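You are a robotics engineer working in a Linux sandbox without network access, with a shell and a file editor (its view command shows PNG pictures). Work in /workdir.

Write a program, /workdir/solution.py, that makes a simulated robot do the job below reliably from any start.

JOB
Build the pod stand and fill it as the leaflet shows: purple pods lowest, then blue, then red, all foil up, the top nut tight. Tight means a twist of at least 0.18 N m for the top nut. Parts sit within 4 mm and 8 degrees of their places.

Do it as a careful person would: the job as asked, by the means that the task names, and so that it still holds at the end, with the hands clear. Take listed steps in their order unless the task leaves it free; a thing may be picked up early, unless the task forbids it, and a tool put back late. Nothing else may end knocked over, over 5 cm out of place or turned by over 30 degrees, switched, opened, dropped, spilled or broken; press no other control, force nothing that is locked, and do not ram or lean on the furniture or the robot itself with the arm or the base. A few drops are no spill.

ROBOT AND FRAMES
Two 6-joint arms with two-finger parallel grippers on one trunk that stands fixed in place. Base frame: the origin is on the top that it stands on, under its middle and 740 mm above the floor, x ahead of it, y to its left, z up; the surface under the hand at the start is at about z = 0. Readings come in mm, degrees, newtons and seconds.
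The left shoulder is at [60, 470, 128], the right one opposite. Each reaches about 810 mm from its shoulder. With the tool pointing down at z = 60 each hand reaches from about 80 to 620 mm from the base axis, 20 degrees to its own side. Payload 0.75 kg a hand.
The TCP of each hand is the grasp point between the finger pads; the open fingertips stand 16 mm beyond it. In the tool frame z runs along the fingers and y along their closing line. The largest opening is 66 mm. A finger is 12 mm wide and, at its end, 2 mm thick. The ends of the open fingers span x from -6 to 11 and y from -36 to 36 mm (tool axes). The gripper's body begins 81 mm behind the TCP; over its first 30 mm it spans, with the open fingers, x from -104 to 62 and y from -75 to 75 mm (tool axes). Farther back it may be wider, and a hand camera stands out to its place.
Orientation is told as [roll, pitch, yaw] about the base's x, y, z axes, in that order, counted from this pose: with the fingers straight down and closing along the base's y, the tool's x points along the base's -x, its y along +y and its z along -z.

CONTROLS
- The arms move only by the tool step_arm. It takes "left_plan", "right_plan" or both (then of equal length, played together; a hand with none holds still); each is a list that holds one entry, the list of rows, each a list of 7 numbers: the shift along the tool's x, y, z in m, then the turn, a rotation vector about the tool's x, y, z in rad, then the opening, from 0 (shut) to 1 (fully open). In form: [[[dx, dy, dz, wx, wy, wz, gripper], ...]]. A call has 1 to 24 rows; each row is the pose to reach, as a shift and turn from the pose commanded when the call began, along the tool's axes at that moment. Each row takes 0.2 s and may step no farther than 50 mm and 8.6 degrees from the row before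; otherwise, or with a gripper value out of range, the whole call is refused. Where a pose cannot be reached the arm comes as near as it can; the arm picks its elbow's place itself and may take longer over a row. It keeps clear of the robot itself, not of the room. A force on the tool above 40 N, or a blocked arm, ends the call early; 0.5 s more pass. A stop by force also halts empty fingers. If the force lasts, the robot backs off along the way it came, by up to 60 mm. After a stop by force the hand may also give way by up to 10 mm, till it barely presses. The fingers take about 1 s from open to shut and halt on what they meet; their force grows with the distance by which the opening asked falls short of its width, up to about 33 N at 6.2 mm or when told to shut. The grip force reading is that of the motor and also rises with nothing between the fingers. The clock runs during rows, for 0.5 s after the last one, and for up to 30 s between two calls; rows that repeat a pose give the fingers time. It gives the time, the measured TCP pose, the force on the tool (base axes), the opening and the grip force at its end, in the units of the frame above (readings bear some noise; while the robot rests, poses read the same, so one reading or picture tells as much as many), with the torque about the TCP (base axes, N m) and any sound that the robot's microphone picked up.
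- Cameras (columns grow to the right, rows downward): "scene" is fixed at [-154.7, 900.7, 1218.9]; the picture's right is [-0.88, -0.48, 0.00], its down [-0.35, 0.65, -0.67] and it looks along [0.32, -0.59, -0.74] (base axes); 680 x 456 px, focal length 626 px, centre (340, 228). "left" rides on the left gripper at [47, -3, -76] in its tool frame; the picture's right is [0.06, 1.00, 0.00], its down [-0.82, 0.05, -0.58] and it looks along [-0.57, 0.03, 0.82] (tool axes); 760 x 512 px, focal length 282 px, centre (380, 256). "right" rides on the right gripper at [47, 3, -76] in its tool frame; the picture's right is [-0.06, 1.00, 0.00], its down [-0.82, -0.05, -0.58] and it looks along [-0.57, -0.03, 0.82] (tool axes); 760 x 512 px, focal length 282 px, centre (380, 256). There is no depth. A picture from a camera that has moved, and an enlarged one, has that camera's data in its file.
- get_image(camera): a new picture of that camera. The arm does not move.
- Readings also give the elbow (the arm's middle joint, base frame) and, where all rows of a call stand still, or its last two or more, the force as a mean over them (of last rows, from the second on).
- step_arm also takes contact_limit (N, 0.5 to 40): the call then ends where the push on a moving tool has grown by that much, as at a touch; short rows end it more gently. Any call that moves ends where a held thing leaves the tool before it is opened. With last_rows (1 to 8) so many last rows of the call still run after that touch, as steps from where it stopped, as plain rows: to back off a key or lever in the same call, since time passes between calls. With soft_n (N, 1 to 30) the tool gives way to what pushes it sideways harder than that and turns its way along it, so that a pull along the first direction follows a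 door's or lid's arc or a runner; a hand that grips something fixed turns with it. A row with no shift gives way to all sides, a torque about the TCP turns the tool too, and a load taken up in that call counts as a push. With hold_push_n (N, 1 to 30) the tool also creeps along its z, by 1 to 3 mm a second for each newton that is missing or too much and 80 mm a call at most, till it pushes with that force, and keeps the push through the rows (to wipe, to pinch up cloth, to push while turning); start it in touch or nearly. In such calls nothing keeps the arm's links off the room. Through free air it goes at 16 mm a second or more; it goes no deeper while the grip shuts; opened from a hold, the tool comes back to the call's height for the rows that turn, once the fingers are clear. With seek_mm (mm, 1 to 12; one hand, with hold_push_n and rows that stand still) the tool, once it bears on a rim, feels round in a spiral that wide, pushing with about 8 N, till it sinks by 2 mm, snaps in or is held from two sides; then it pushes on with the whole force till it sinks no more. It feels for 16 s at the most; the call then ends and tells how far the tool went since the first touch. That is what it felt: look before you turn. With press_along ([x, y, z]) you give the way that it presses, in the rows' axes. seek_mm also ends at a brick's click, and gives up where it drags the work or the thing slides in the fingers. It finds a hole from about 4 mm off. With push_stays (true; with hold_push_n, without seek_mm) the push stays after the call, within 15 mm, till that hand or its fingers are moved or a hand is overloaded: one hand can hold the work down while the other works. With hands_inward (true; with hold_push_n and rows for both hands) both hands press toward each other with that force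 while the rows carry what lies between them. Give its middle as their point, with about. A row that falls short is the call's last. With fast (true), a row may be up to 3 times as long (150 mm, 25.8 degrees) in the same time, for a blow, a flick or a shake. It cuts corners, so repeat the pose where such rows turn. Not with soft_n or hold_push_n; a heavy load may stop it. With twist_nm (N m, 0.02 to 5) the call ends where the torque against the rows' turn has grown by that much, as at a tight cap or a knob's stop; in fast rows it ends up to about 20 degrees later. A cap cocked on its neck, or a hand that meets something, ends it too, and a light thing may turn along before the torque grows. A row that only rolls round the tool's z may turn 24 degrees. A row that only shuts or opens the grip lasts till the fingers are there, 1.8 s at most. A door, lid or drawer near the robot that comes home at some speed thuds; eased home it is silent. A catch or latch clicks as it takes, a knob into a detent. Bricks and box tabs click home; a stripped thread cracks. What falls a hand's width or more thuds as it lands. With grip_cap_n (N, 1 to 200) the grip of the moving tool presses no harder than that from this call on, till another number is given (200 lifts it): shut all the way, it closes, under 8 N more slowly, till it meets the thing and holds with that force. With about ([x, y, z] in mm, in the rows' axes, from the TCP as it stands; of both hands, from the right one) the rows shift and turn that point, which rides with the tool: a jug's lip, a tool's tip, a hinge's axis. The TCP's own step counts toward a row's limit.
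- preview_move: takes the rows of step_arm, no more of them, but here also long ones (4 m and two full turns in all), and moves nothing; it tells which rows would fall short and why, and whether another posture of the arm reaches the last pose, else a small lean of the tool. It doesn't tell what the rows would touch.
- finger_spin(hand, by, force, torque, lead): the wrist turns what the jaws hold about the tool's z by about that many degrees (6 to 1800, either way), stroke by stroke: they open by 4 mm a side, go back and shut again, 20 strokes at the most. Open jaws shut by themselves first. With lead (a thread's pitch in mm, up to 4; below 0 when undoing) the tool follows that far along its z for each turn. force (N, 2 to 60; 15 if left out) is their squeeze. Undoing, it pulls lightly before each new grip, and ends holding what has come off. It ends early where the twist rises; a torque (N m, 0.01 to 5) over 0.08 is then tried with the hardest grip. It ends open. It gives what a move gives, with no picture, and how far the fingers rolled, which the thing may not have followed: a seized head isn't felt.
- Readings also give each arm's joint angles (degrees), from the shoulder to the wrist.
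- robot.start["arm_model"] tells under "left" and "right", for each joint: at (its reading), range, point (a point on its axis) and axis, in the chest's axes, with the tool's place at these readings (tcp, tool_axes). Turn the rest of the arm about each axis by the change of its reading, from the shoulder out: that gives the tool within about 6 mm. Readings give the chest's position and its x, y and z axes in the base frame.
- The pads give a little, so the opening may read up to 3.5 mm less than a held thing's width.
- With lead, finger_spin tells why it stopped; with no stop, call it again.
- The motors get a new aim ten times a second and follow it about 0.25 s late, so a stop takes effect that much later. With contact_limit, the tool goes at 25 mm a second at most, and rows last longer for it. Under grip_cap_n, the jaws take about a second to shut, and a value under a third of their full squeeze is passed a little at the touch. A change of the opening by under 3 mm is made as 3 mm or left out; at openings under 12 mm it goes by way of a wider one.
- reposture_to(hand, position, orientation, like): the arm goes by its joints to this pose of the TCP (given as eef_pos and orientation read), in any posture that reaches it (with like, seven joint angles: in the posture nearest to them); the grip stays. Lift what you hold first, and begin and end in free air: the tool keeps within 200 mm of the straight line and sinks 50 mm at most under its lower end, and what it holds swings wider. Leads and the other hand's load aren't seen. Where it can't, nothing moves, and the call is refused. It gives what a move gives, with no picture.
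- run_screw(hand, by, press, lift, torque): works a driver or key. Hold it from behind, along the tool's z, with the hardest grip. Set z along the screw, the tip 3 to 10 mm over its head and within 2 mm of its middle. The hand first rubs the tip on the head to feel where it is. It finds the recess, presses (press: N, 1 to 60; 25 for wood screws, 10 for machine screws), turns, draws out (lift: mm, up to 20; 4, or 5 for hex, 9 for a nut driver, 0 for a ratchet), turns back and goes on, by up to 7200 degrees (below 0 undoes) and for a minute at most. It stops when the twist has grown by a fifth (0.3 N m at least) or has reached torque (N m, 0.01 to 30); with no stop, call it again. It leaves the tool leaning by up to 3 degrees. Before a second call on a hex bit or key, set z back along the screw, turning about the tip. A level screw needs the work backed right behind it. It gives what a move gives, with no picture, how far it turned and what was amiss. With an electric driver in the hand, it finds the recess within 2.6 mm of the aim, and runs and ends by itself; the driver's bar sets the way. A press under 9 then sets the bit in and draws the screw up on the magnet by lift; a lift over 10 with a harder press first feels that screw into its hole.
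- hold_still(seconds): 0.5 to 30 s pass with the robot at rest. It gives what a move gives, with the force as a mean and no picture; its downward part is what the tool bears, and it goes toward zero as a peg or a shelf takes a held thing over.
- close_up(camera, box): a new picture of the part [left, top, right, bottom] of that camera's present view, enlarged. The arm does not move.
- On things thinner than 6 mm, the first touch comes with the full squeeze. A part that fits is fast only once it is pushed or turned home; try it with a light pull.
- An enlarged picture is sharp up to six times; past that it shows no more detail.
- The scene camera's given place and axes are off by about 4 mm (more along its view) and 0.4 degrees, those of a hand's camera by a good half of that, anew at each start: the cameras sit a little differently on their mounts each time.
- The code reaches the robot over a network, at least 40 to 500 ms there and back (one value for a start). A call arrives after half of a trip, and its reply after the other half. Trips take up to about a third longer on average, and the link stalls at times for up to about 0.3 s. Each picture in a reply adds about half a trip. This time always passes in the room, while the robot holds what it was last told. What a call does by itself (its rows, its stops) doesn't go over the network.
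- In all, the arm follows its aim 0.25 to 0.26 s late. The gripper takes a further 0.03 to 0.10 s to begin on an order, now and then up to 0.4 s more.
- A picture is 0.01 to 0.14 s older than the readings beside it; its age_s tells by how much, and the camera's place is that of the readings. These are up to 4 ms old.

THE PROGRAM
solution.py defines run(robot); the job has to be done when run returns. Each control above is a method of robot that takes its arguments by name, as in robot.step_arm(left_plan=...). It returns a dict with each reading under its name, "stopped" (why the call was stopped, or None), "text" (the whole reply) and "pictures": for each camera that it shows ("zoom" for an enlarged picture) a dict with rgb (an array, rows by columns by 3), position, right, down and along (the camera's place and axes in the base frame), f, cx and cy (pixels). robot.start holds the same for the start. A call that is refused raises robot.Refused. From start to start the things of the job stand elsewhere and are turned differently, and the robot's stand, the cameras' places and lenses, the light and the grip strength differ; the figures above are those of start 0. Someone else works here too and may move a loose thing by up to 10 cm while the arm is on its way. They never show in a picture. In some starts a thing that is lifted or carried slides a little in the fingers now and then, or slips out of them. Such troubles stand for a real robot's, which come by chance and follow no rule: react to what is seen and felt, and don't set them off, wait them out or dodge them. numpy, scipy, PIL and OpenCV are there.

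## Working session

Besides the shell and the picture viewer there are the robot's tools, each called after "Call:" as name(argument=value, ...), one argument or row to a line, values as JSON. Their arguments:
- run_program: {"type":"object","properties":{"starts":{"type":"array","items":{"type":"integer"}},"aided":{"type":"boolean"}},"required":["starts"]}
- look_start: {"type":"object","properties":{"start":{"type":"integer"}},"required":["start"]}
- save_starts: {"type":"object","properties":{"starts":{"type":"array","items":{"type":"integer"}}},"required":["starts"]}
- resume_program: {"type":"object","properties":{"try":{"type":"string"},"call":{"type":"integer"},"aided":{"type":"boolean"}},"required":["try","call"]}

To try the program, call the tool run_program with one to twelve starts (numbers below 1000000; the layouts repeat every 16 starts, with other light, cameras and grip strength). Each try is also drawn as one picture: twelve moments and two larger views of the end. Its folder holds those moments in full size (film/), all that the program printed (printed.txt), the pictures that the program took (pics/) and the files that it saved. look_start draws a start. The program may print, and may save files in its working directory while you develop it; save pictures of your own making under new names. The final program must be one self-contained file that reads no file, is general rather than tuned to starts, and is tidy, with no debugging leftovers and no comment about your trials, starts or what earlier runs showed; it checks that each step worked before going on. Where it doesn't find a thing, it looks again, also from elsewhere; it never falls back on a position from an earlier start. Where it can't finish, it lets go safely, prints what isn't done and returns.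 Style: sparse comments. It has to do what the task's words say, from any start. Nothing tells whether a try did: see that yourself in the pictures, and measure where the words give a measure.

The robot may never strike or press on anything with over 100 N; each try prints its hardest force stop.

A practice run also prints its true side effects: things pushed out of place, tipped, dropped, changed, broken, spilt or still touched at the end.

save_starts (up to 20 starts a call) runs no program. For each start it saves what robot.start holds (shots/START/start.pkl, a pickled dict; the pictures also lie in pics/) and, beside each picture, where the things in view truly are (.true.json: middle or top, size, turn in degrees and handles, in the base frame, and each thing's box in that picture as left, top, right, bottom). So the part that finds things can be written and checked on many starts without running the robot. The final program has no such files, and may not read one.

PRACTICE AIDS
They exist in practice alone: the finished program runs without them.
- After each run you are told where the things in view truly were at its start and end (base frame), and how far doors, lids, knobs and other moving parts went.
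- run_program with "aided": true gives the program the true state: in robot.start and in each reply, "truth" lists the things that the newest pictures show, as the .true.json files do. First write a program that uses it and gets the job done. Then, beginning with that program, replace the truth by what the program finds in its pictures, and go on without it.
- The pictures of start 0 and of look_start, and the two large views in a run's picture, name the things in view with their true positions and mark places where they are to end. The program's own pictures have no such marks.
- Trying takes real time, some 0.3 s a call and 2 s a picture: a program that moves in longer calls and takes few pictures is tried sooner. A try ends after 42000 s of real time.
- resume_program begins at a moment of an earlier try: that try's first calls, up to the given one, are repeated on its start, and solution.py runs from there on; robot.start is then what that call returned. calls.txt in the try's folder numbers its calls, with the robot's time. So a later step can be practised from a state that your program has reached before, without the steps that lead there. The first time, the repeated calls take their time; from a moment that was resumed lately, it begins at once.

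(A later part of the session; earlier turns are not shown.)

```bash
cd /workdir && cat src/30_arm.py src/40_world.py
```

```text
# ---------------------------------------------------------------- arms

UPPER, FORE, HAND, BEND = 305.94, 300.0, 199.7, 11.31 * DEG
JOINT_RANGE = np.array([(-168, 168), (-100, 66), (10, 168), (-168, 168), (20, 120), (-168, 168)]) * DEG
OPEN = 66.0
# how far the joint zeros, the foot's place and lean and the camera's mount may be from what is read
ERROR_SPREAD = np.r_[np.array([0.5, 0.5, 0.5, 3, 3, 3]) * DEG, 7, 7, 3, 0.3 * DEG, 0.3 * DEG, 3, 3, 3, [0.3 * DEG] * 3]


def tool_of(q):
    fore = rz(q[0]) @ ry(q[1] + q[2])
    R = fore @ rz(q[3]) @ ry(q[4]) @ rz(q[5])
    return pose(UPPER * (rz(q[0]) @ ry(q[1] + BEND))[:, 2] + FORE * fore[:, 2] + HAND * R[:, 2], R)


def joints_of(T):
    wrist = T[:3, 3] - HAND * T[:3, 2]
    d = np.linalg.norm(wrist)
    lean = np.arctan2(np.hypot(wrist[0], wrist[1]), wrist[2])
    a, b = (np.arccos(np.clip((u * u + d * d - v * v) / (2 * u * d), -1, 1)) for u, v in ((UPPER, FORE), (FORE, UPPER)))
    swing = np.arctan2(wrist[1], wrist[0])
    M = (rz(swing) @ ry(lean + b)).T @ T[:3, :3]
    return np.array([swing, lean - a - BEND, a + b + BEND, np.arctan2(M[1, 2], M[0, 2]),
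                     np.arccos(np.clip(M[2, 2], -1, 1)), np.arctan2(M[2, 1], -M[2, 0])]) if a > 0 else None


class Friction:
    """Learns by how much each motor's aim has to lead its joint."""

    def __init__(self):
        self.extra = np.zeros((6, 2))  # added to the sag and to the drag
        self.cov = np.tile(np.eye(2) * (0.15 * DEG) ** 2, (6, 1, 1))

    def band(self, q):
        T = tool_of(q)
        out = rz(q[0])[:, 0]
        load = (UPPER * np.sin(q[1] + BEND) + out @ (2 * T[:3, 3] - HAND * T[:3, 2])) / 1070
        sag = np.array([0, -1.05 * load, -0.57, 0, -0.45 * out @ T[:3, 2], 0]) * DEG
        drag = np.array([0.25, 0.7 * max(load, 0.3), 0.42, 0.12, 0.13, 0.25]) * DEG
        return sag + self.extra[:, 0], np.maximum(drag + self.extra[:, 1], 0.03 * DEG)

    def learn(self, before, q, aim, side):
        sag, drag = self.band(q)
        surprise = aim - q - sag - side * drag
        travel = min(np.abs(q - before).max() / (20 * DEG), 1)
        for j in np.flatnonzero((np.abs(side) > 0.99) & (((q - before) * side > 0.3 * DEG) | (surprise * side > 0))):
            P = self.cov[j] + np.diag([0.02 + 0.06 * travel, 0.015]) ** 2 * DEG ** 2
            h = np.array([1, side[j]])
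            gain = P @ h / (h @ P @ h + ((0.09 if j < 3 else 0.18) * DEG) ** 2)
            self.extra[j] = np.clip(self.extra[j] + gain * surprise[j], -0.7 * DEG, 0.7 * DEG)
            self.cov[j] = P - np.outer(gain, h @ P)


class Interrupted(Trouble):
    """The robot ended a move early."""


class Arm:
    def __init__(self, robot, side):
        self.robot, self.side = robot, side
        self.sign = 1 if side == "left" else -1
        self.shoulder = pose((60, 470 * self.sign, 128))
        self.errors = np.zeros(len(ERROR_SPREAD))
        self.friction = Friction()
        self.opening = OPEN
        self.held = self.grip = self.grasp = self.aim = None
        self.attempts = 0  # to seat the held thing
        self.note(robot.start)
        picture = robot.start["pictures"][side]
        self.white = table_colour(picture["rgb"])
        self.mount = inverse(self.shoulder @ tool_of(self.q)) @ View(picture, self.white).told

    def note(self, reply):
        self.reply = reply
        R = Rotation.from_euler("xyz", self.reading("orientation"), degrees=True).as_matrix() @ TOOL_DOWN
        self.q = joints_of(inverse(self.shoulder) @ pose(self.reading("eef_pos"), R))
        self.width = float(self.reading("grip_width"))

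    def reading(self, name):
        return np.array(self.reply[f"{self.side}_{name}"], float)

    def foot(self, errors):
        return nudged(self.shoulder, errors[6:9], (errors[9], errors[10], 0))

    def tool(self, q=None, errors=None):
        """Where the tool truly is at these joint readings."""
        q, errors = self.q if q is None else q, self.errors if errors is None else errors
        return self.foot(errors) @ tool_of(q + errors[:6])

    def camera(self, q, errors):
        return self.tool(q, errors) @ self.mount @ pose(errors[11:14], turn(errors[14:17]))

    def joints(self, T):
        q = joints_of(inverse(self.foot(self.errors)) @ T)
        if q is not None:
            q = q - self.errors[:6]
            if (JOINT_RANGE[:, 0] < q).all() and (q < JOINT_RANGE[:, 1]).all():
                return q

    def load(self):
        """Where the held thing is."""
        return self.tool() @ self.grasp

    def look(self, towards=None, zoom=1.0):
        """A picture, enlarged around a point if one is given."""
        if towards is None:
            picture = self.robot.get_image(camera=self.side)["pictures"][self.side]
        else:
            whole = View(self.robot.start["pictures"][self.side], self.white)
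            whole.T = self.camera(self.q, self.errors)
            half = whole.size / zoom / 2
            middle = np.clip(whole.project(towards)[0], half, whole.size - half)
            box = [int(round(v)) for v in np.r_[middle - half, middle + half]]
            picture = self.robot.close_up(camera=self.side, box=box)["pictures"]["zoom"]
        view = View(picture, self.white)
        view.arm = self
        view.q = self.q = joints_of(inverse(self.shoulder) @ view.told @ inverse(self.mount))
        view.T = self.camera(self.q, self.errors)
        view.fingers = [(finger_shape(self.width), self.tool())]
        return view

    def anchor(self):
        """Gives the motors a known aim at the place where the arm is."""
        aim = self.q + self.friction.band(self.q)[0]
        T = self.shoulder @ tool_of(aim)
        angles = Rotation.from_matrix(T[:3, :3] @ TOOL_DOWN).as_euler("xyz", degrees=True)
        try:
            self.note(self.robot.reposture_to(hand=self.side, position=T[:3, 3].tolist(), orientation=angles.tolist(),
                                              like=self.reading("joint angles").tolist()))
        except self.robot.Refused:
            aim = self.q
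        self.aim = aim

    def play(self, aims, **options):
        back = inverse(tool_of(self.aim))
        steps = [back @ tool_of(aim) for aim in aims]
        rows = [np.r_[T[:3, 3] / 1000, turn_of(T[:3, :3]), self.opening / OPEN].tolist() for T in steps]
        try:
            self.note(self.robot.step_arm(**{self.side + "_plan": [rows]}, **options))
        except self.robot.Refused as refusal:
            self.aim = None
            raise Trouble(f"a move was refused: {refusal}")
        self.aim = aims[-1]
        if self.reply["stopped"] or "out of reach" in self.reply["text"]:
            self.aim = None
            raise Interrupted(self.reply["stopped"] or "a pose is out of reach")

    def follow(self, path, stride=34.0, touching=False, **options):
        """Eases through a list of joint positions, at most stride mm a row."""
        fine = [self.q]
        for q in path:
            fine += list(np.linspace(fine[-1], q, 2 + int(np.abs(q - fine[-1]).max() / (3 * DEG)))[1:])
        tools = [tool_of(q) for q in fine]
        steps = np.array([difference(B, A) for A, B in zip(tools, tools[1:])])
        rows = np.maximum(np.linalg.norm(steps[:, :3], axis=1) / stride,
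                          np.linalg.norm(steps[:, 3:], axis=1) / min(stride * 0.5 * DEG, 6.3 * DEG))
        along = np.r_[0, np.cumsum(rows + 1e-9)]
        bounds = np.linspace(0, along[-1], 2 + int(along[-1] / 20))
        for begin, end in zip(bounds, bounds[1:]):
            n = int(np.ceil(end - begin))
            shares = np.r_[0.5, np.ones(n - 1), 0.5] if n > 1 else np.ones(1)
            marks = begin + (end - begin) * np.cumsum(shares) / shares.sum()
            stations = [np.array([np.interp(m, along, c) for c in np.transpose(fine)]) for m in marks]
            self.lead(stations, touching, **options)

    def lead(self, stations, touching=False, **options):
        """One row for each station, with the motors aimed ahead by what weight and friction take."""
        if any(q is None for q in stations):
            raise Trouble("a pose is out of reach")
        if self.aim is None:
            self.anchor()
        before = last = self.q
        sag, drag = self.friction.band(last)
        side = np.clip((self.aim - last - sag) / drag, -1, 1)
        aims = []
        for q in stations:
            side = np.clip(side + (q - last) / (np.array([3, 3, 4, 15, 15, 25]) * 0.01 * DEG), -1, 1)
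            sag, drag = self.friction.band(q)
            aims.append(q + sag + 0.95 * side * drag)
            last = q
        self.play(aims + aims[-1:], **options)
        if not touching:
            self.friction.learn(before, self.q, self.aim, side)

    def line(self, T, start=None):
        """Joint positions along the straight way to a tool pose, or None where it is out of reach."""
        start = self.tool() if start is None else start
        d = difference(T, start)
        n = 1 + int(max(np.linalg.norm(d[:3]) / 8, np.linalg.norm(d[3:]) / (4 * DEG)))
        path = [self.joints(nudged(start, d[:3] * k / n, d[3:] * k / n)) for k in range(1, n + 1)]
        return None if any(q is None for q in path) else path

    def glide(self, T, stride=16.0, start=None, **options):
        path = self.line(T, start)
        if path is None:
            raise Trouble("a pose is out of reach")
        self.follow(path, stride, **options)

    def settle(self, T, within=0.6, tries=5):
        for _ in range(tries):
            d = difference(T, self.tool()) / (1, 1, 1.5, 1.2 * DEG, 1.2 * DEG, 1.2 * DEG)
            if max(np.linalg.norm(d[:3]), np.linalg.norm(d[3:])) < within:
                break
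            self.glide(T, 8.0)

    def set_fingers(self, opening, force=200):
        if self.aim is None:
            self.anchor()
        self.opening = min(opening, OPEN)
        self.play([self.aim] * 2, grip_cap_n=force)


# ---------------------------------------------------------------- calibration

def group_sightings(views, within):
    """Sorts the fits of all views into things; returns the things and rows of (view, thing, fit)."""
    things, rows = [], []
    for k, fit in sorted(((k, fit) for k, view in enumerate(views) for fit in view.fits), key=lambda row: -row[1].size):
        seen = views[k].T @ inverse(fit.eye) @ fit.T
        alike = [(apart(seen, thing.T), i) for i, thing in enumerate(things)
                 if thing.kind.colour == fit.kind.colour and abs(thing.kind.height - fit.kind.height) < 5]
        distance, i = min(alike, default=(np.inf, 0))
        if distance > within:
            i = len(things)
            things.append(Thing(fit.kind, level(seen), fit.size))
        if things[i].kind is fit.kind:
            rows.append((k, i, fit))
    return things, rows


def adjust(arms, views, within):
    """Finds the arms' errors and the things' places that best explain all the views together."""
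    things, rows = group_sightings(views, within)
    n = len(ERROR_SPREAD)
    jitter = np.r_[[0.4] * 3, [0.08 * DEG] * 3]
    prior = np.r_[np.tile(ERROR_SPREAD, 2), np.tile(jitter, len(views)), np.tile((300, 300, 3), len(things))]
    x = np.zeros(len(prior))
    x[:2 * n] = np.concatenate([arm.errors for arm in arms])
    first_thing = 2 * n + 6 * len(views)
    for looseness in (8, 8, 4, 2, 1, 0.5, 0.3, 0.3):
        H, g, cameras = np.diag(prior ** -2), -x / prior ** 2, []
        for k, view in enumerate(views):
            own = arms.index(view.arm) * n + np.arange(n)
            shake = 2 * n + 6 * k + np.arange(6)
            C = view.arm.camera(view.q, x[own])
            rates = np.array([difference(view.arm.camera(view.q, x[own] + d), C) for d in np.eye(n) * 1e-5]).T * 1e5
            cameras.append((nudged(C, x[shake[:3]], x[shake[3:]]), np.c_[rates, np.eye(6)], np.r_[own, shake]))
        for k, i, fit in rows:
            C, rates, columns = cameras[k]
            place = first_thing + 3 * i + np.arange(3)
            seen = C @ inverse(fit.eye) @ fit.T
            T = nudged(things[i].T, (*x[place[:2]], 0), UP * x[place[2]])
            r = difference(seen, matched(fit.kind, T, seen))
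            lever = np.eye(6)
            lever[:3, 3:] = np.cross(np.eye(3), seen[:3, 3] - C[:3, 3]).T
            J = np.c_[lever @ rates, -np.eye(6)[:, [0, 1, 5]]]
            yaw_doubt = {TIER: 0.4, POST: 3, BASE: 3}.get(fit.kind, 300) * DEG
            W = np.linalg.inv(2 * fit.cov + spread(looseness, (1.5 * DEG, 1.5 * DEG, yaw_doubt + looseness * 0.3 * DEG)))
            W /= 1 + (r @ W @ r / 12) ** 2 if looseness < 8 else 1 + r @ W @ r / 60
            columns = np.r_[columns, place]
            H[np.ix_(columns, columns)] += J.T @ W @ J
            g[columns] -= J.T @ W @ r
        x += np.linalg.solve(H, g)
    for a, arm in enumerate(arms):
        arm.errors = x[a * n:(a + 1) * n]
    for view in views:
        view.T = view.arm.camera(view.q, view.arm.errors)
        view.fingers = [(finger_shape(OPEN), view.arm.tool(view.q))]
    cov = np.linalg.inv(H)
    return [cov[a * n:(a + 1) * n, a * n:(a + 1) * n] for a in range(2)]


# ---------------------------------------------------------------- the room

# tool poses (x, y, z, heading, tilt) of the right arm that show its half of the table; mirrored for the left
LOOKOUTS = [(330, -100, 200, 60, 28), (440, -110, 200, 15, 25), (390, -230, 200, -30, 8), (420, -390, 210, 5, 12),
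            (300, -250, 200, 100, 10), (250, -120, 190, 115, 22), (350, -150, 170, 50, -2), (270, -290, 215, 30, -22),
            (290, -420, 220, -20, -24)]
PARKED = (300, -400, 230, 15, -10)
RAIL_ENDS = np.array([(0, 64, -89, 46), (0, -64, -89, 46)], float)  # the robot keeps these farther from its body
FIXED = np.array([(0, 0, 55, 900)] + [(705, y, 42, 110) for y in range(110, 540, 35)], float)


def lookout(arm, x, y, z, heading, tilt):
    return arm.joints(hand_pose((x, -arm.sign * y, z), -arm.sign * heading * DEG, tilt * DEG))


def hand_balls(width):
    """Balls (x, y, z, radius) that cover the hand, in the tool frame."""
    z = np.linspace(16, -58, 9)
    across, thick = (np.interp(-z, (-16, 25, 58), v) for v in ((6, 14, 17), (2, 22, 34)))
    fingers = [np.c_[a * across + 2, side * (width / 2 + b * thick), z, 0 * z]
               for a in (-1, 0, 1) for b in (0, 1) for side in (-1, 1)]
    rail = [(x, y, -89, 17) for x in (-11, 11) for y in np.linspace(-64, 64, 8)]
    sliders = [(x, side * (width / 2 + y), -69, 15) for x in (-10, 10) for y in (8, 24) for side in (-1, 1)]
    cameras = [(48, 0, -84, 20), (28, 0, -88, 18), (-45, 0, -128, 24), (-80, -13, -121, 32), (-80, 13, -121, 32)]
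    return np.vstack(fingers + [rail, sliders, cameras, [(0, 0, z, 43) for z in (-118, -145, -172, -HAND)]])


def thing_balls(kind):
    rims = [ring(r - 3, z, int(6 + r / 2)) + (x, y, 0) for x, y, r, top in kind.drums for z in (3, top - 3)]
    points = np.vstack(rims + [[(x, y, 3) for x, y in kind.drums[:, :2]], ring(kind.radius / 2, 3, 12)])
    return np.c_[points, np.full(len(points), 3.0)]


def moved_balls(T, balls):
    return np.c_[carry(T, balls[:, :3]), balls[:, 3]]


def link_balls(arm, q):
    """Balls along the forearm and the upper arm."""
    foot, (swing, shoulder, elbow) = arm.foot(arm.errors), (q + arm.errors[:6])[:3]
    knee, bend, fore = ((rz(swing) @ ry(a))[:, 2] for a in (shoulder, shoulder + BEND, shoulder + elbow))
    points = [UPPER * bend + s * fore for s in np.linspace(FORE - 50, 0, 5)] + [s * knee for s in np.linspace(300, 0, 6)]
    return np.c_[carry(foot, points), np.full(len(points), 38.0)]


def gap_to_drums(balls, drums):
    side = np.hypot(balls[:, :1] - drums[:, 0], balls[:, 1:2] - drums[:, 1]) - drums[:, 2]
    above = balls[:, 2:3] - drums[:, 3]
    outside = np.hypot(np.maximum(side, 0), np.maximum(above, 0))
    return (outside + np.minimum(np.maximum(side, above), 0) - balls[:, 3:]).min(initial=np.inf)


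def gap_to_balls(balls, others):
    return (cdist(balls[:, :3], others[:, :3]) - balls[:, 3:] - others[:, 3]).min()


def gap_to_room(balls):
    x, y, z, r = balls.T
    leaflet = np.maximum.reduce([0.9 * (568 - x) + 0.42 * z, y + 45, z - 290])
    return min((np.minimum(leaflet, y + 606) - r).min(), gap_to_drums(balls, FIXED))


class Thing:
    def __init__(self, kind, T, size=0.0):
        self.kind, self.T, self.size = kind, T, size

    def stands(self):
        return lean_of(self.T) < 6 * DEG and self.T[2, 3] < 6

    def drums(self):
        if lean_of(self.T) < 20 * DEG:
            drums = self.kind.drums
            return np.c_[carry(self.T, drums[:, :3] * (1, 1, 0))[:, :2], drums[:, 2], drums[:, 3] + self.T[2, 3]]
        balls = moved_balls(self.T, thing_balls(self.kind))
        return np.c_[balls[:, :2], np.full(len(balls), 6), balls[:, 2] + 3]


def level(T, z=0.0):
    return standing(T[0, 3], T[1, 3], z, yaw_of(T))


def grounded(T, cov):
    """The likeliest pose near T that stands flat on the table."""
    known = [2, 3, 4]
    change = cov[:, known] @ np.linalg.solve(cov[np.ix_(known, known)] + np.diag([0.3, 1e-5, 1e-5]),
                                             difference(level(T), T)[known])
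    return level(nudged(T, change[:3], change[3:]))


def matched(kind, T, like):
    """Of the poses that look the same as T, the one nearest to like."""
    yaw = yaw_of(inverse(T) @ like)
    return T @ standing(0, 0, 0, yaw - wrap(yaw, QUARTER) if kind.square else yaw)


class Bench:
    """The two arms and what is known of the things on the table."""

    def __init__(self, robot):
        self.robot = robot
        self.arms = [Arm(robot, "left"), Arm(robot, "right")]
        self.loose, self.built = [], []
        self.last_seen = {}
        self.tried = []  # the grips tried since the stand last grew

    def other(self, arm):
        return self.arms[arm is self.arms[0]]

    def room(self, arm, width=None, without=(), load=None, floor=0.0, alone=False):
        """A function that tells how far the arm keeps from everything at given joint positions."""
        own = hand_balls(max(arm.width, arm.opening) if width is None else width)
        if load:
            own = np.vstack([own, moved_balls(load[1], thing_balls(load[0]))])
        drums = np.vstack([np.zeros((0, 4))] + [t.drums() for t in self.loose + self.built if t not in without])
        other = self.other(arm)
        other_at = lookout(other, *PARKED) if alone else other.q
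        partner = np.vstack([link_balls(other, other_at), moved_balls(other.tool(other_at), hand_balls(OPEN))[::3]])
        feet = np.array([(*a.shoulder[:2, 3], r, top) for a in self.arms for r, top in ((108, 25), (90, 165))])

        def clearance(q):
            H = arm.tool(q)
            hand, links = moved_balls(H, own), link_balls(arm, q)
            both = np.vstack([hand, links[:5]])
            solid = hand if floor else hand[hand[:, 3] > 5]
            return min(gap_to_drums(both, drums), gap_to_room(both), gap_to_drums(hand, feet),
                       gap_to_drums(moved_balls(H, RAIL_ENDS), feet[1::2]),
                       gap_to_balls(both, partner) - 20, gap_to_balls(hand, links[6:]),
                       (solid[:, 2] - solid[:, 3]).min() - floor, 3 * (links[5, 1] + 566) if arm.sign < 0 else np.inf)
        return clearance

    def route(self, arm, goal):
        """Joint positions that lead to the goal well clear of everything."""
        clearance = self.room(arm, load=arm.held and (arm.held.kind, arm.grasp), floor=28)
        ends = [(arm.tool(q)[:3, 3], clearance(q) - 2) for q in (arm.q, goal)]

        def spare(a, b):
            n = 3 + int((np.abs(b - a) / (1.5, 1.5, 1.5, 5, 4, 6)).max() / DEG)
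            for q in np.linspace(a, b, n)[1:-1]:
                p = arm.tool(q)[:3, 3]
                yield clearance(q) - min(25, *(gap + 0.25 * np.linalg.norm(p - end) for end, gap in ends))

        def above(q, dz):
            T = raised(arm.tool(q), dz)
            inward = unit((arm.shoulder - T)[:3, 3] * (1, 1, 0))
            options = (arm.joints(nudged(T, inward * d)) for d in (0, 30, 60, 100))
            return next((option for option in options if option is not None), q)

        def ways():
            yield [goal]
            for dz in (40, 80, 130, 180):
                start, middle, end = (above(q, dz) for q in (arm.q, (arm.q + goal) / 2, goal))
                yield from ([middle, goal], [start, goal], [end, goal], [start, end, goal])
            for spot in [PARKED] + LOOKOUTS:
                via = above(lookout(arm, *spot), 30)
                yield from ([via, goal], [above(arm.q, 70), via, above(goal, 70), goal])

        for way in ways():
            if all(gap >= 0 for a, b in zip([arm.q] + way, way) for gap in spare(a, b)):
                return way
        raise Trouble("there is no clear way for the arm")

    def go(self, arm, goal, stride=34.0):
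        if goal is None:
            raise Trouble("a pose is out of reach")
        for _ in range(3):
            for q in self.route(arm, goal):
                arm.follow([q], stride)
            if np.abs(arm.q - goal).max() < 2.5 * DEG:
                return
            arm.aim = None
        raise Trouble("the arm did not get where it was sent")

    def park(self, arm):
        goal = lookout(arm, *PARKED)
        if np.abs(arm.q - goal).max() > 8 * DEG:
            self.go(arm, goal)

    def survey(self):
        """Looks over the table with both hands, learning the arms' errors and where the things are."""
        views = []
        for arm in self.arms:
            self.park(self.other(arm))
            for spot in LOOKOUTS:
                self.go(arm, lookout(arm, *spot))
                views.append(arm.look())
        for slack, rounds in ((15, (50, 20)), (6, (12,))):
            for view in views:
                view.fits = view.find(slack)
            for within in rounds:
                adjust(self.arms, views, within)
        for view in views:
            self.take_in(view, view.fits)

    def forget(self, thing):
        self.last_seen[thing.kind] = carry(thing.T, thing.kind.core)
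        if thing in self.loose:
            self.loose.remove(thing)

    def take_in(self, view, fits):
        """Brings the list of loose things up to date with what a view shows."""
        found = []
        for fit in fits:
            T = grounded(view.T @ inverse(fit.eye) @ fit.T, fit.cov)
            if self.built and (fit.kind is BASE or apart(T, self.built[0].T) < 60):
                if fit.kind is BASE and len(self.built) == 1 and apart(T, self.built[0].T) > 6:
                    self.built[0].T = T
                continue
            same = min(self.loose, key=lambda thing: apart(T, thing.T), default=None)
            if same is None or apart(T, same.T) > 22:
                same = Thing(fit.kind, T)
                self.loose.append(same)
            if fit.size > 0.7 * same.size or apart(T, same.T) > 8:
                same.kind, same.T, same.size = fit.kind, T, fit.size
            found.append(same)
        everything = self.loose + self.built
        for thing in [t for t in self.loose if t not in found]:
            if view.shows_bare(thing.kind, thing.T, outlines(t for t in everything if t is not thing)):
                self.forget(thing)
```

```bash
cd /workdir && cat src/50_plan.py src/60_watch.py
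```

```text
# ---------------------------------------------------------------- choosing grips

class Grip:
    """The point at this height on a thing's axis is held this far beyond the TCP."""

    def __init__(self, height, beyond, width, spare, force):
        self.height, self.beyond, self.width, self.force = height, beyond, width, force
        self.taking, self.leaving = width + spare, width + 9

    def hand(self, T, heading, tilt):
        return hand_pose(carry(T, self.height * UP), heading, tilt) @ pose((-2, 0, -self.beyond))

    def holds(self, width):
        return -5 < width - self.width < 2.8


GRIPS = {TIER: Grip(8, 13, 32, 11, 200), POST: Grip(33, 4, 28, 16, 200), TOP_POST: Grip(33, 4, 28, 16, 200),
         LID: Grip(10.5, 13, 32, 16, 200), NUT: Grip(17.5, 9, 28, 16, 200),
         **{pod: Grip(26.4, 9, 38, 15, 8) for pod in PODS}}
FALLEN_GRIPS = {POST: Grip(30, 9, 28, 18, 200), TOP_POST: Grip(30, 9, 28, 18, 200), NUT: Grip(16, 11, 28, 18, 200),
                **{pod: Grip(16, 11, 35.5, 20, 8) for pod in PODS}}
FINGERTIPS = np.array([(x, y, 16) for x in (-4, 8) for y in (-20, 20)], float)
HEADINGS = np.arange(24) * 15 * DEG
TILTS = np.array([26, 19, 33, 11, 40, 2, 47, -10, -20]) * DEG
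LIFT = 55


class Seat:
    """Where a thing is to go, and how far it sinks from the first touch until it is there."""

    def __init__(self, T, depth=0.0):
        self.T, self.depth, self.height = T, depth, T[2, 3]
        self.hover = max(depth + 17, 38)


class Option:
    """A way to take a thing, with the places on the table where it can be left or the angle it can be turned by."""

    def __init__(self, cost, thing, arm, grip, heading, tilt, seats=(), span=0.0):
        self.cost, self.thing, self.arm, self.grip, self.heading, self.tilt = cost, thing, arm, grip, heading, tilt
        self.seats, self.span, self.T = seats, span, thing.T

    def resembles(self, other):
        return (self.arm is other.arm and apart(self.T, other.T) < 15 and abs(self.tilt - other.tilt) < 10 * DEG
                and abs(wrap(self.heading - other.heading)) < 35 * DEG)


def drawn_back(H):
    return raised(H, 28) @ pose((0, 0, -42))


def strain(q):
    """Grows as the arm nears full stretch, a straight wrist or a joint's end."""
    q = q / DEG
    excess = [38 - q[2], 40 - q[4], (q[4] - 105) / 2, (abs(q[3]) - 40) / 3, (abs(q[5]) - 60) / 6, (q[2] - 140) / 2]
    return (np.maximum(excess, 0) ** 2).sum() / 100 + abs(q[5]) / 150


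class Planner(Bench):
    def cheapest(self, options):
        return min((option for option in options if np.isfinite(option.cost)), default=None,
                   key=lambda option: option.cost + 4 * sum(map(option.resembles, self.tried)))

    def rater(self, arm, thing, width, lift):
        """A function that rates a tool pose for taking or leaving the thing; inf where it cannot be done."""
        clearance = self.room(arm, width, without=[thing], alone=True)

        def rate(H):
            joints = []
            for T in (raised(H, lift), H, drawn_back(H), raised(H, 15)):
                joints.append(arm.joints(T))
                if joints[-1] is None or carry(T, FINGERTIPS)[:, 2].min() < 0:
                    return np.inf
            gap = min(clearance(q) for q in joints)
            return max(map(strain, joints)) + max(0, 10 - gap) ** 2 / 16 if gap > 1.5 else np.inf
        return rate

    def direct_options(self, thing, seats):
        """The ways to take an upright thing that also serve to seat it."""
        kind, grip = thing.kind, GRIPS[thing.kind]
        usable = [k for k in range(24) if kind is not TIER or k % 6 == 3]

        def costs(rate, T, tilt):
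            table = np.full(24, np.inf)
            table[usable] = [rate(grip.hand(T, yaw_of(T) + HEADINGS[k], tilt)) for k in usable]
            return table

        for arm in self.arms if lean_of(thing.T) < 10 * DEG else ():
            take, leave = self.rater(arm, thing, grip.taking, LIFT), self.rater(arm, thing, grip.leaving, seats[0].hover)
            for tilt in TILTS:
                taking = costs(take, thing.T, tilt)
                if np.isinf(taking).all():
                    continue
                leaving = np.min([costs(leave, seat.T, tilt) for seat in seats], 0)
                keyed = np.tile(leaving.reshape(4, 6).min(0), 4)
                leaving = keyed if kind.square else keyed.max() if kind is TOP_POST else leaving.min()
                total = taking + leaving + ((tilt - 24 * DEG) / (12 * DEG)) ** 2
                yield from (Option(total[k], thing, arm, grip, yaw_of(thing.T) + HEADINGS[k], tilt) for k in usable)

    def free_spots(self, arm, thing):
        """A few roomy places on the table, well within the arm's reach and away from the stand."""
        x, y = (a.ravel() for a in np.mgrid[150:541:15, -420:421:15])
        drums = np.vstack([t.drums() for t in self.loose + self.built if t is not thing] + [FIXED])
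        gap = (np.hypot(x[:, None] - drums[:, 0], y[:, None] - drums[:, 1]) - drums[:, 2]).min(1) - thing.kind.radius
        stand, reach = (np.hypot(x - T[0, 3], y - T[1, 3]) for T in (self.built[0].T, arm.shoulder))
        away = np.hypot(x - thing.T[0, 3], y - thing.T[1, 3])
        cost = np.abs(reach - 480) + 0.2 * away + 4 * np.maximum(70 - gap, 0) + 3 * np.maximum(230 - stand, 0)
        cost[(gap < 22) | (stand < 165) | (np.hypot(x, y) < 190) | ((x + thing.kind.radius > 510) & (y < 0))] = np.inf
        spots = []
        while len(spots) < 3 and np.isfinite(cost).any():
            i = cost.argmin()
            spots.append(np.array([x[i], y[i], 0.0]))
            cost[np.hypot(x - x[i], y - y[i]) < 90] = np.inf
        return spots

    def shifting_options(self, thing):
        """The ways to take a thing and leave it at a free place, turned towards upright if it is not."""
        kind, lean, lie = thing.kind, lean_of(thing.T), lie_of(thing.T)
        grip = GRIPS[kind] if lean < 40 * DEG else FALLEN_GRIPS.get(kind)
        if lean < 10 * DEG or kind.radius > 30:
            turns = [(yaw_of(thing.T) + h, 0, 0) for h in (HEADINGS[3::6] if kind is TIER else HEADINGS)]
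        elif lean > 150 * DEG:
            turns = [(h, side * 85 * DEG, 0) for h in HEADINGS for side in (-1, 1)]
        else:
            turns = [(lie + np.pi * (side < 0), side * (min(lean, 95 * DEG) - short * 11 * DEG), short)
                     for side in (-1, 1) for short in (0, 1)]
        for arm in self.arms if grip else ():
            take, leave = self.rater(arm, thing, grip.taking, LIFT), self.rater(arm, thing, grip.leaving, 38)
            spots, rated = self.free_spots(arm, thing), {}
            for tilt in np.arange(-42, 57, 7) * DEG if spots else ():
                for heading, pitch, short in turns:
                    H = grip.hand(thing.T, heading, tilt)
                    if not -45 * DEG < tilt + pitch < 60 * DEG or np.isinf(cost := take(H)):
                        continue
                    cost += 1.5 * short + ((tilt + pitch / 2 - 12 * DEG) / (25 * DEG)) ** 2
                    R = turn(-pitch * H[:3, 1]) @ thing.T[:3, :3] if pitch else rz(yaw_of(thing.T))
                    seats = [Seat(kind.resting(R, spot)) for spot in spots]
                    if (tilt, pitch) not in rated:
                        rated[tilt, pitch] = min(leave(turned(seat.T, yaw) @ inverse(thing.T) @ H)
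                                                 for seat in seats for yaw in HEADINGS[::2])
                    yield Option(cost + rated[tilt, pitch], thing, arm, grip, heading, tilt, seats)

    def seating(self, arm, seats):
        """The seat and its turn that suit the thing as it is held."""
        thing = arm.held
        rate = self.rater(arm, thing, arm.grip.leaving, seats[0].hover)
        keyed = seats[0].depth and (thing.kind.square or thing.kind is TOP_POST)
        cost, i, yaw = min((rate(turned(seat.T, yaw) @ inverse(arm.grasp)), i, yaw)
                           for i, seat in enumerate(seats) for yaw in (HEADINGS[::6] if keyed else HEADINGS))
        if np.isinf(cost):
            raise Trouble(f"the {thing.kind.name} cannot be seated as it is held")
        return Seat(turned(seats[i].T, yaw), seats[i].depth)

    def strokes(self, nut):
        """The ways to turn the nut; the longer, the cheaper."""
        grip = GRIPS[NUT]
        for arm in self.arms:
            rate = self.rater(arm, nut, grip.taking, 12)
            for tilt in TILTS[TILTS > 15 * DEG]:
                costs = np.tile([rate(grip.hand(nut.T, heading, tilt)) for heading in HEADINGS], 2)
                yield from (Option(costs[k:k + n + 1].max() - n, nut, arm, grip, (k + n) * 15 * DEG, tilt, span=n * 15 * DEG)
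                            for k in range(24) for n in range(3, 8))

    def viewpoints(self, point, arms):
        """Arms and joint positions that show a point from different sides, the easiest first."""
        rows, chosen = [], []
        for arm in arms:
            clearance = self.room(arm, OPEN, floor=60, alone=True)
            for heading in HEADINGS:
                for tilt in np.array([-20, 0, 20, 40]) * DEG:
                    q = arm.joints(hand_pose(point, heading, tilt) @ pose((-5, 0, -115)))
                    if q is not None and clearance(q) > 15:
                        rows.append((strain(q) + ((tilt - 12 * DEG) / (30 * DEG)) ** 2, heading, arm, q))
        for cost, heading, arm, q in sorted(rows, key=lambda row: row[0]):
            if cost < 12 and all(abs(wrap(heading - other)) > 55 * DEG for other, _, _ in chosen):
                chosen.append((heading, arm, q))
        return [(arm, q) for _, arm, q in chosen[:4]]

    def lookouts(self, point):
        """Arms and joint positions that show the whole table between them, those near a point first."""
        rows = []
        for arm in self.arms:
            clearance = self.room(arm, OPEN, alone=True)
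            for x, y, z, heading, tilt in LOOKOUTS:
                options = (lookout(arm, x, y, z + dz, heading, tilt) for dz in (0, 50, 100))
                q = next((q for q in options if q is not None and clearance(q) > 20), None)
                if q is not None:
                    rows.append((arm.sign * point[1] < 0, np.hypot(x - point[0], -arm.sign * y - point[1]), arm, q))
        return [row[2:] for row in sorted(rows, key=lambda row: row[:2])]


# ---------------------------------------------------------------- keeping track

STEPS = [TIER] + [PODS[0]] * 4 + [POST, TIER] + [PODS[1]] * 4 + [POST, TIER] + [PODS[2]] * 4 + [TOP_POST, LID, NUT]
CUP_FLOOR = 3.5
THREAD = 8.0  # the nut slides down the stud until it is this high above the lid


class Watcher(Planner):
    def parts(self, *kinds):
        return [thing for thing in self.built if thing.kind in kinds]

    def steps_left(self):
        left = list(STEPS)
        for thing in self.built[1:]:
            left.remove(thing.kind)
        return left

    def seats_for(self, kind):
        if kind in PODS:
            cups = [self.parts(TIER)[PODS.index(kind)].T @ pose(cup + CUP_FLOOR * UP) for cup in CUPS]
            return [Seat(T, 13.5 - CUP_FLOOR) for T in cups if all(apart(T, pod.T) > 15 for pod in self.parts(kind))]
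        if kind in (LID, NUT):
            post = self.parts(TOP_POST)[0].T
            return [Seat(raised(post, 44), 29) if kind is LID else Seat(raised(post, 59 + THREAD), 14 - THREAD)]
        peg = self.parts(BASE, POST)[-1]
        foot = peg.kind.height - 30
        return [Seat(raised(peg.T, foot), 30) if kind is TIER else Seat(raised(peg.T, foot + 14), 16)]

    def uppermost(self):
        """The top tier with its peg and all that is on it."""
        tiers = self.parts(TIER)
        return [thing for thing in self.built if not tiers or thing.T[2, 3] > tiers[-1].T[2, 3] - 44.5]

    def top(self):
        return np.r_[self.built[0].T[:2, 3], max(thing.T[2, 3] + thing.kind.drums[0, 3] for thing in self.built)]

    def strays(self):
        """Loose things that lie on the stand."""
        return [thing for thing in self.loose
                if apart(thing.T, self.built[0].T) < 85 and carry(thing.T, thing.kind.core)[2] > thing.kind.core[2] + 9]

    def missing(self, kind):
        return sum(thing.kind is kind for thing in self.loose + self.built) < kind.count

    def around(self, arm, without=None):
        """Outlines of all that may hide a thing from this arm's camera."""
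        things = outlines(thing for thing in self.loose + self.built if thing is not without)
        return things + [(arm.held.kind.shape, arm.load())] if arm.held else things

    def scan(self, arm):
        view = arm.look()
        cover = outlines(self.built + [thing for thing in self.loose if not thing.stands()])
        self.take_in(view, view.find(3, cover + ([(arm.held.kind.shape, arm.load())] if arm.held else [])))
        return view

    def scan_from(self, arm, q):
        self.park(self.other(arm))
        arm.opening = OPEN
        self.go(arm, q)
        return self.scan(arm)

    def sight(self, view, thing):
        """Measures a loose thing closely; False if it is not there."""
        if thing.stands():
            prior = spread((6, 6, 1), np.array([0.4, 0.4, 6]) * DEG)
        else:
            prior = spread((5, 5, 5 if thing in self.strays() else 2), 8 * DEG)
        fit = view.fit_well(thing.kind, thing.T, prior, 4, self.around(view.arm, thing), 3 if thing.stands() else 15)
        if fit.good < thing.kind.fair or fit.seen < 0.3:
            return False
        thing.T, thing.size = fit.T, fit.size
        if thing.stands():
            thing.T = level(fit.T)
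        return True

    def sight_held(self, view):
        """Measures how a thing sits in the fingers; False if it is not seen there."""
        arm, kind = view.arm, view.arm.held.kind
        guess, closing = arm.load(), arm.tool()[:3, 1]
        axes = np.c_[unit(np.cross(closing, guess[:3, 2])), closing, guess[:3, 2]]
        near, far = (spread((3 * k, 1.5, 3 * k), np.array([1.5, 4, 4 if kind.square else 0.01]) * k * DEG, axes) for k in (1, 3))
        fit = view.fit_well(kind, guess, near, 5)
        if fit.good < kind.fair + 0.15:
            fit = max(fit, view.fit_well(kind, guess, far, 6, tries=25), key=lambda other: other.good + 0.05 * (other is fit))
        if fit.good > kind.fair:
            arm.grasp = inverse(arm.tool()) @ fit.T
        return fit.good > kind.fair

    def outline_of_stand(self):
        frame = level(self.built[0].T, self.top()[2])
        return Assembly([(shape, inverse(frame) @ T) for shape, T in outlines(self.uppermost())]), frame

    def move_stand(self, change):
        for thing in self.built:
            thing.T = change @ thing.T

    def sight_stand(self, view):
        """Follows the stand by its upper parts; returns how the view shows it moved, None if it is not there."""
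        stand, frame = self.outline_of_stand()
        cover = outlines(self.strays()) + ([(view.arm.held.kind.shape, view.arm.load())] if view.arm.held else [])
        fit = view.fit_well(stand, frame, spread((2, 2, 1), np.array([0.25, 0.25, 2]) * DEG), 3, cover, 4)
        if fit.size < 200:
            return np.eye(4)
        if fit.good < 0.36:
            return None
        flat = level(fit.T, frame[2, 3])
        self.move_stand(flat @ inverse(frame))
        view.T = flat @ inverse(fit.T) @ view.T
        return fit.T @ inverse(frame)

    def find_stand(self, view):
        """Looks for the stand within a hand's width of where it was."""
        stand, frame = self.outline_of_stand()
        prior = spread((15, 15, 1), np.array([0.25, 0.25, 15]) * DEG)
        fits = [view.fit(stand, nudged(frame, (x, y, 0), UP * yaw * DEG), prior, 10) for yaw in (0, 30, -30)
                for x in range(-100, 101, 25) for y in range(-100, 101, 25) if np.hypot(x, y) < 115]
        fit = max(fits, key=lambda fit: fit.good * min(fit.size, 600))
        if fit.good > 0.45 and fit.size > 300:
            self.move_stand(level(fit.T, frame[2, 3]) @ inverse(frame))
            return self.sight_stand(view)

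    def judge(self, view, thing, T):
        """Whether a thing is at this pose (None if the view cannot tell), and the pose that it is seen in."""
        kind = thing.kind
        prior = spread((1.5, 1.5, 4), np.array([3, 3, 4 if kind.square else 0.01]) * DEG)
        fit = view.fit_well(kind, T, prior, 4, self.around(view.arm, thing), 4)
        height, lean = (4.5, 9) if kind in PODS else (3.0, 5)
        there = apart(fit.T, T) < 4 and abs(fit.T[2, 3] - T[2, 3]) < height and lean_of(fit.T) < lean * DEG
        return bool(there and fit.good > kind.fair) if fit.seen > 0.45 else None, fit.T

    def adopt(self, view, thing):
        """Adds a thing to the stand if it is the next one and is seen in its seat."""
        if thing not in self.strays() or thing.kind is not self.steps_left()[0]:
            return False
        seat = min(self.seats_for(thing.kind), key=lambda seat: apart(seat.T, thing.T))
        there, seen = self.judge(view, thing, matched(thing.kind, seat.T, thing.T))
        if there:
            thing.T = standing(*seat.T[:3, 3], yaw_of(seen))
            self.loose.remove(thing)
            self.built.append(thing)
        return bool(there)

    def exposed(self):
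        """The parts of the stand that nothing covers."""
        tiers, lids = self.parts(TIER), self.parts(LID)
        return [thing for thing in self.built[1:] if thing.T[2, 3] > (lids or tiers)[-1].T[2, 3] - 1]

    def inspect(self):
        """Makes sure where the stand is, and takes the parts that have left their seats off its list."""
        doubts, found = dict.fromkeys(self.exposed(), 0), False
        for arm, q in self.viewpoints(self.top(), [arm for arm in self.arms if not arm.held]):
            view = self.scan_from(arm, q)
            if self.sight_stand(view) is None and self.find_stand(view) is None:
                continue
            found = True
            for thing in list(doubts):
                there, _ = self.judge(view, thing, thing.T)
                if there:
                    del doubts[thing]
                elif there is not None:
                    doubts[thing] += 1
            for thing in self.strays():
                self.adopt(view, thing)
            if not doubts:
                break
        if not found:
            raise Trouble("the stand was not found")
        for thing in [thing for thing in doubts if doubts[thing] > 1]:
            for gone in [t for t in self.built if t is thing or (thing.kind not in PODS and t.T[2, 3] > thing.T[2, 3])]:
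                self.built.remove(gone)
                self.forget(gone)

    def search(self, kind):
        """Looks for a thing, first around the place where it was last seen and then all over the table."""
        point = np.r_[self.last_seen.get(kind, (340, 0))[:2], 15]
        places = self.viewpoints(point, self.arms)[:3] + self.lookouts(point)
        if self.built and np.hypot(*(point - self.top())[:2]) < 130:
            places = self.viewpoints(self.top(), self.arms)[:2] + places
        for arm, q in places:
            view = self.scan_from(arm, q)
            if self.missing(kind) and (fit := view.find_fallen(kind, self.loose + self.built, self.built)):
                self.loose.append(Thing(kind, fit.T, fit.size))
            if not self.missing(kind):
                return
        raise Trouble(f"a {kind.name} was not found")
```

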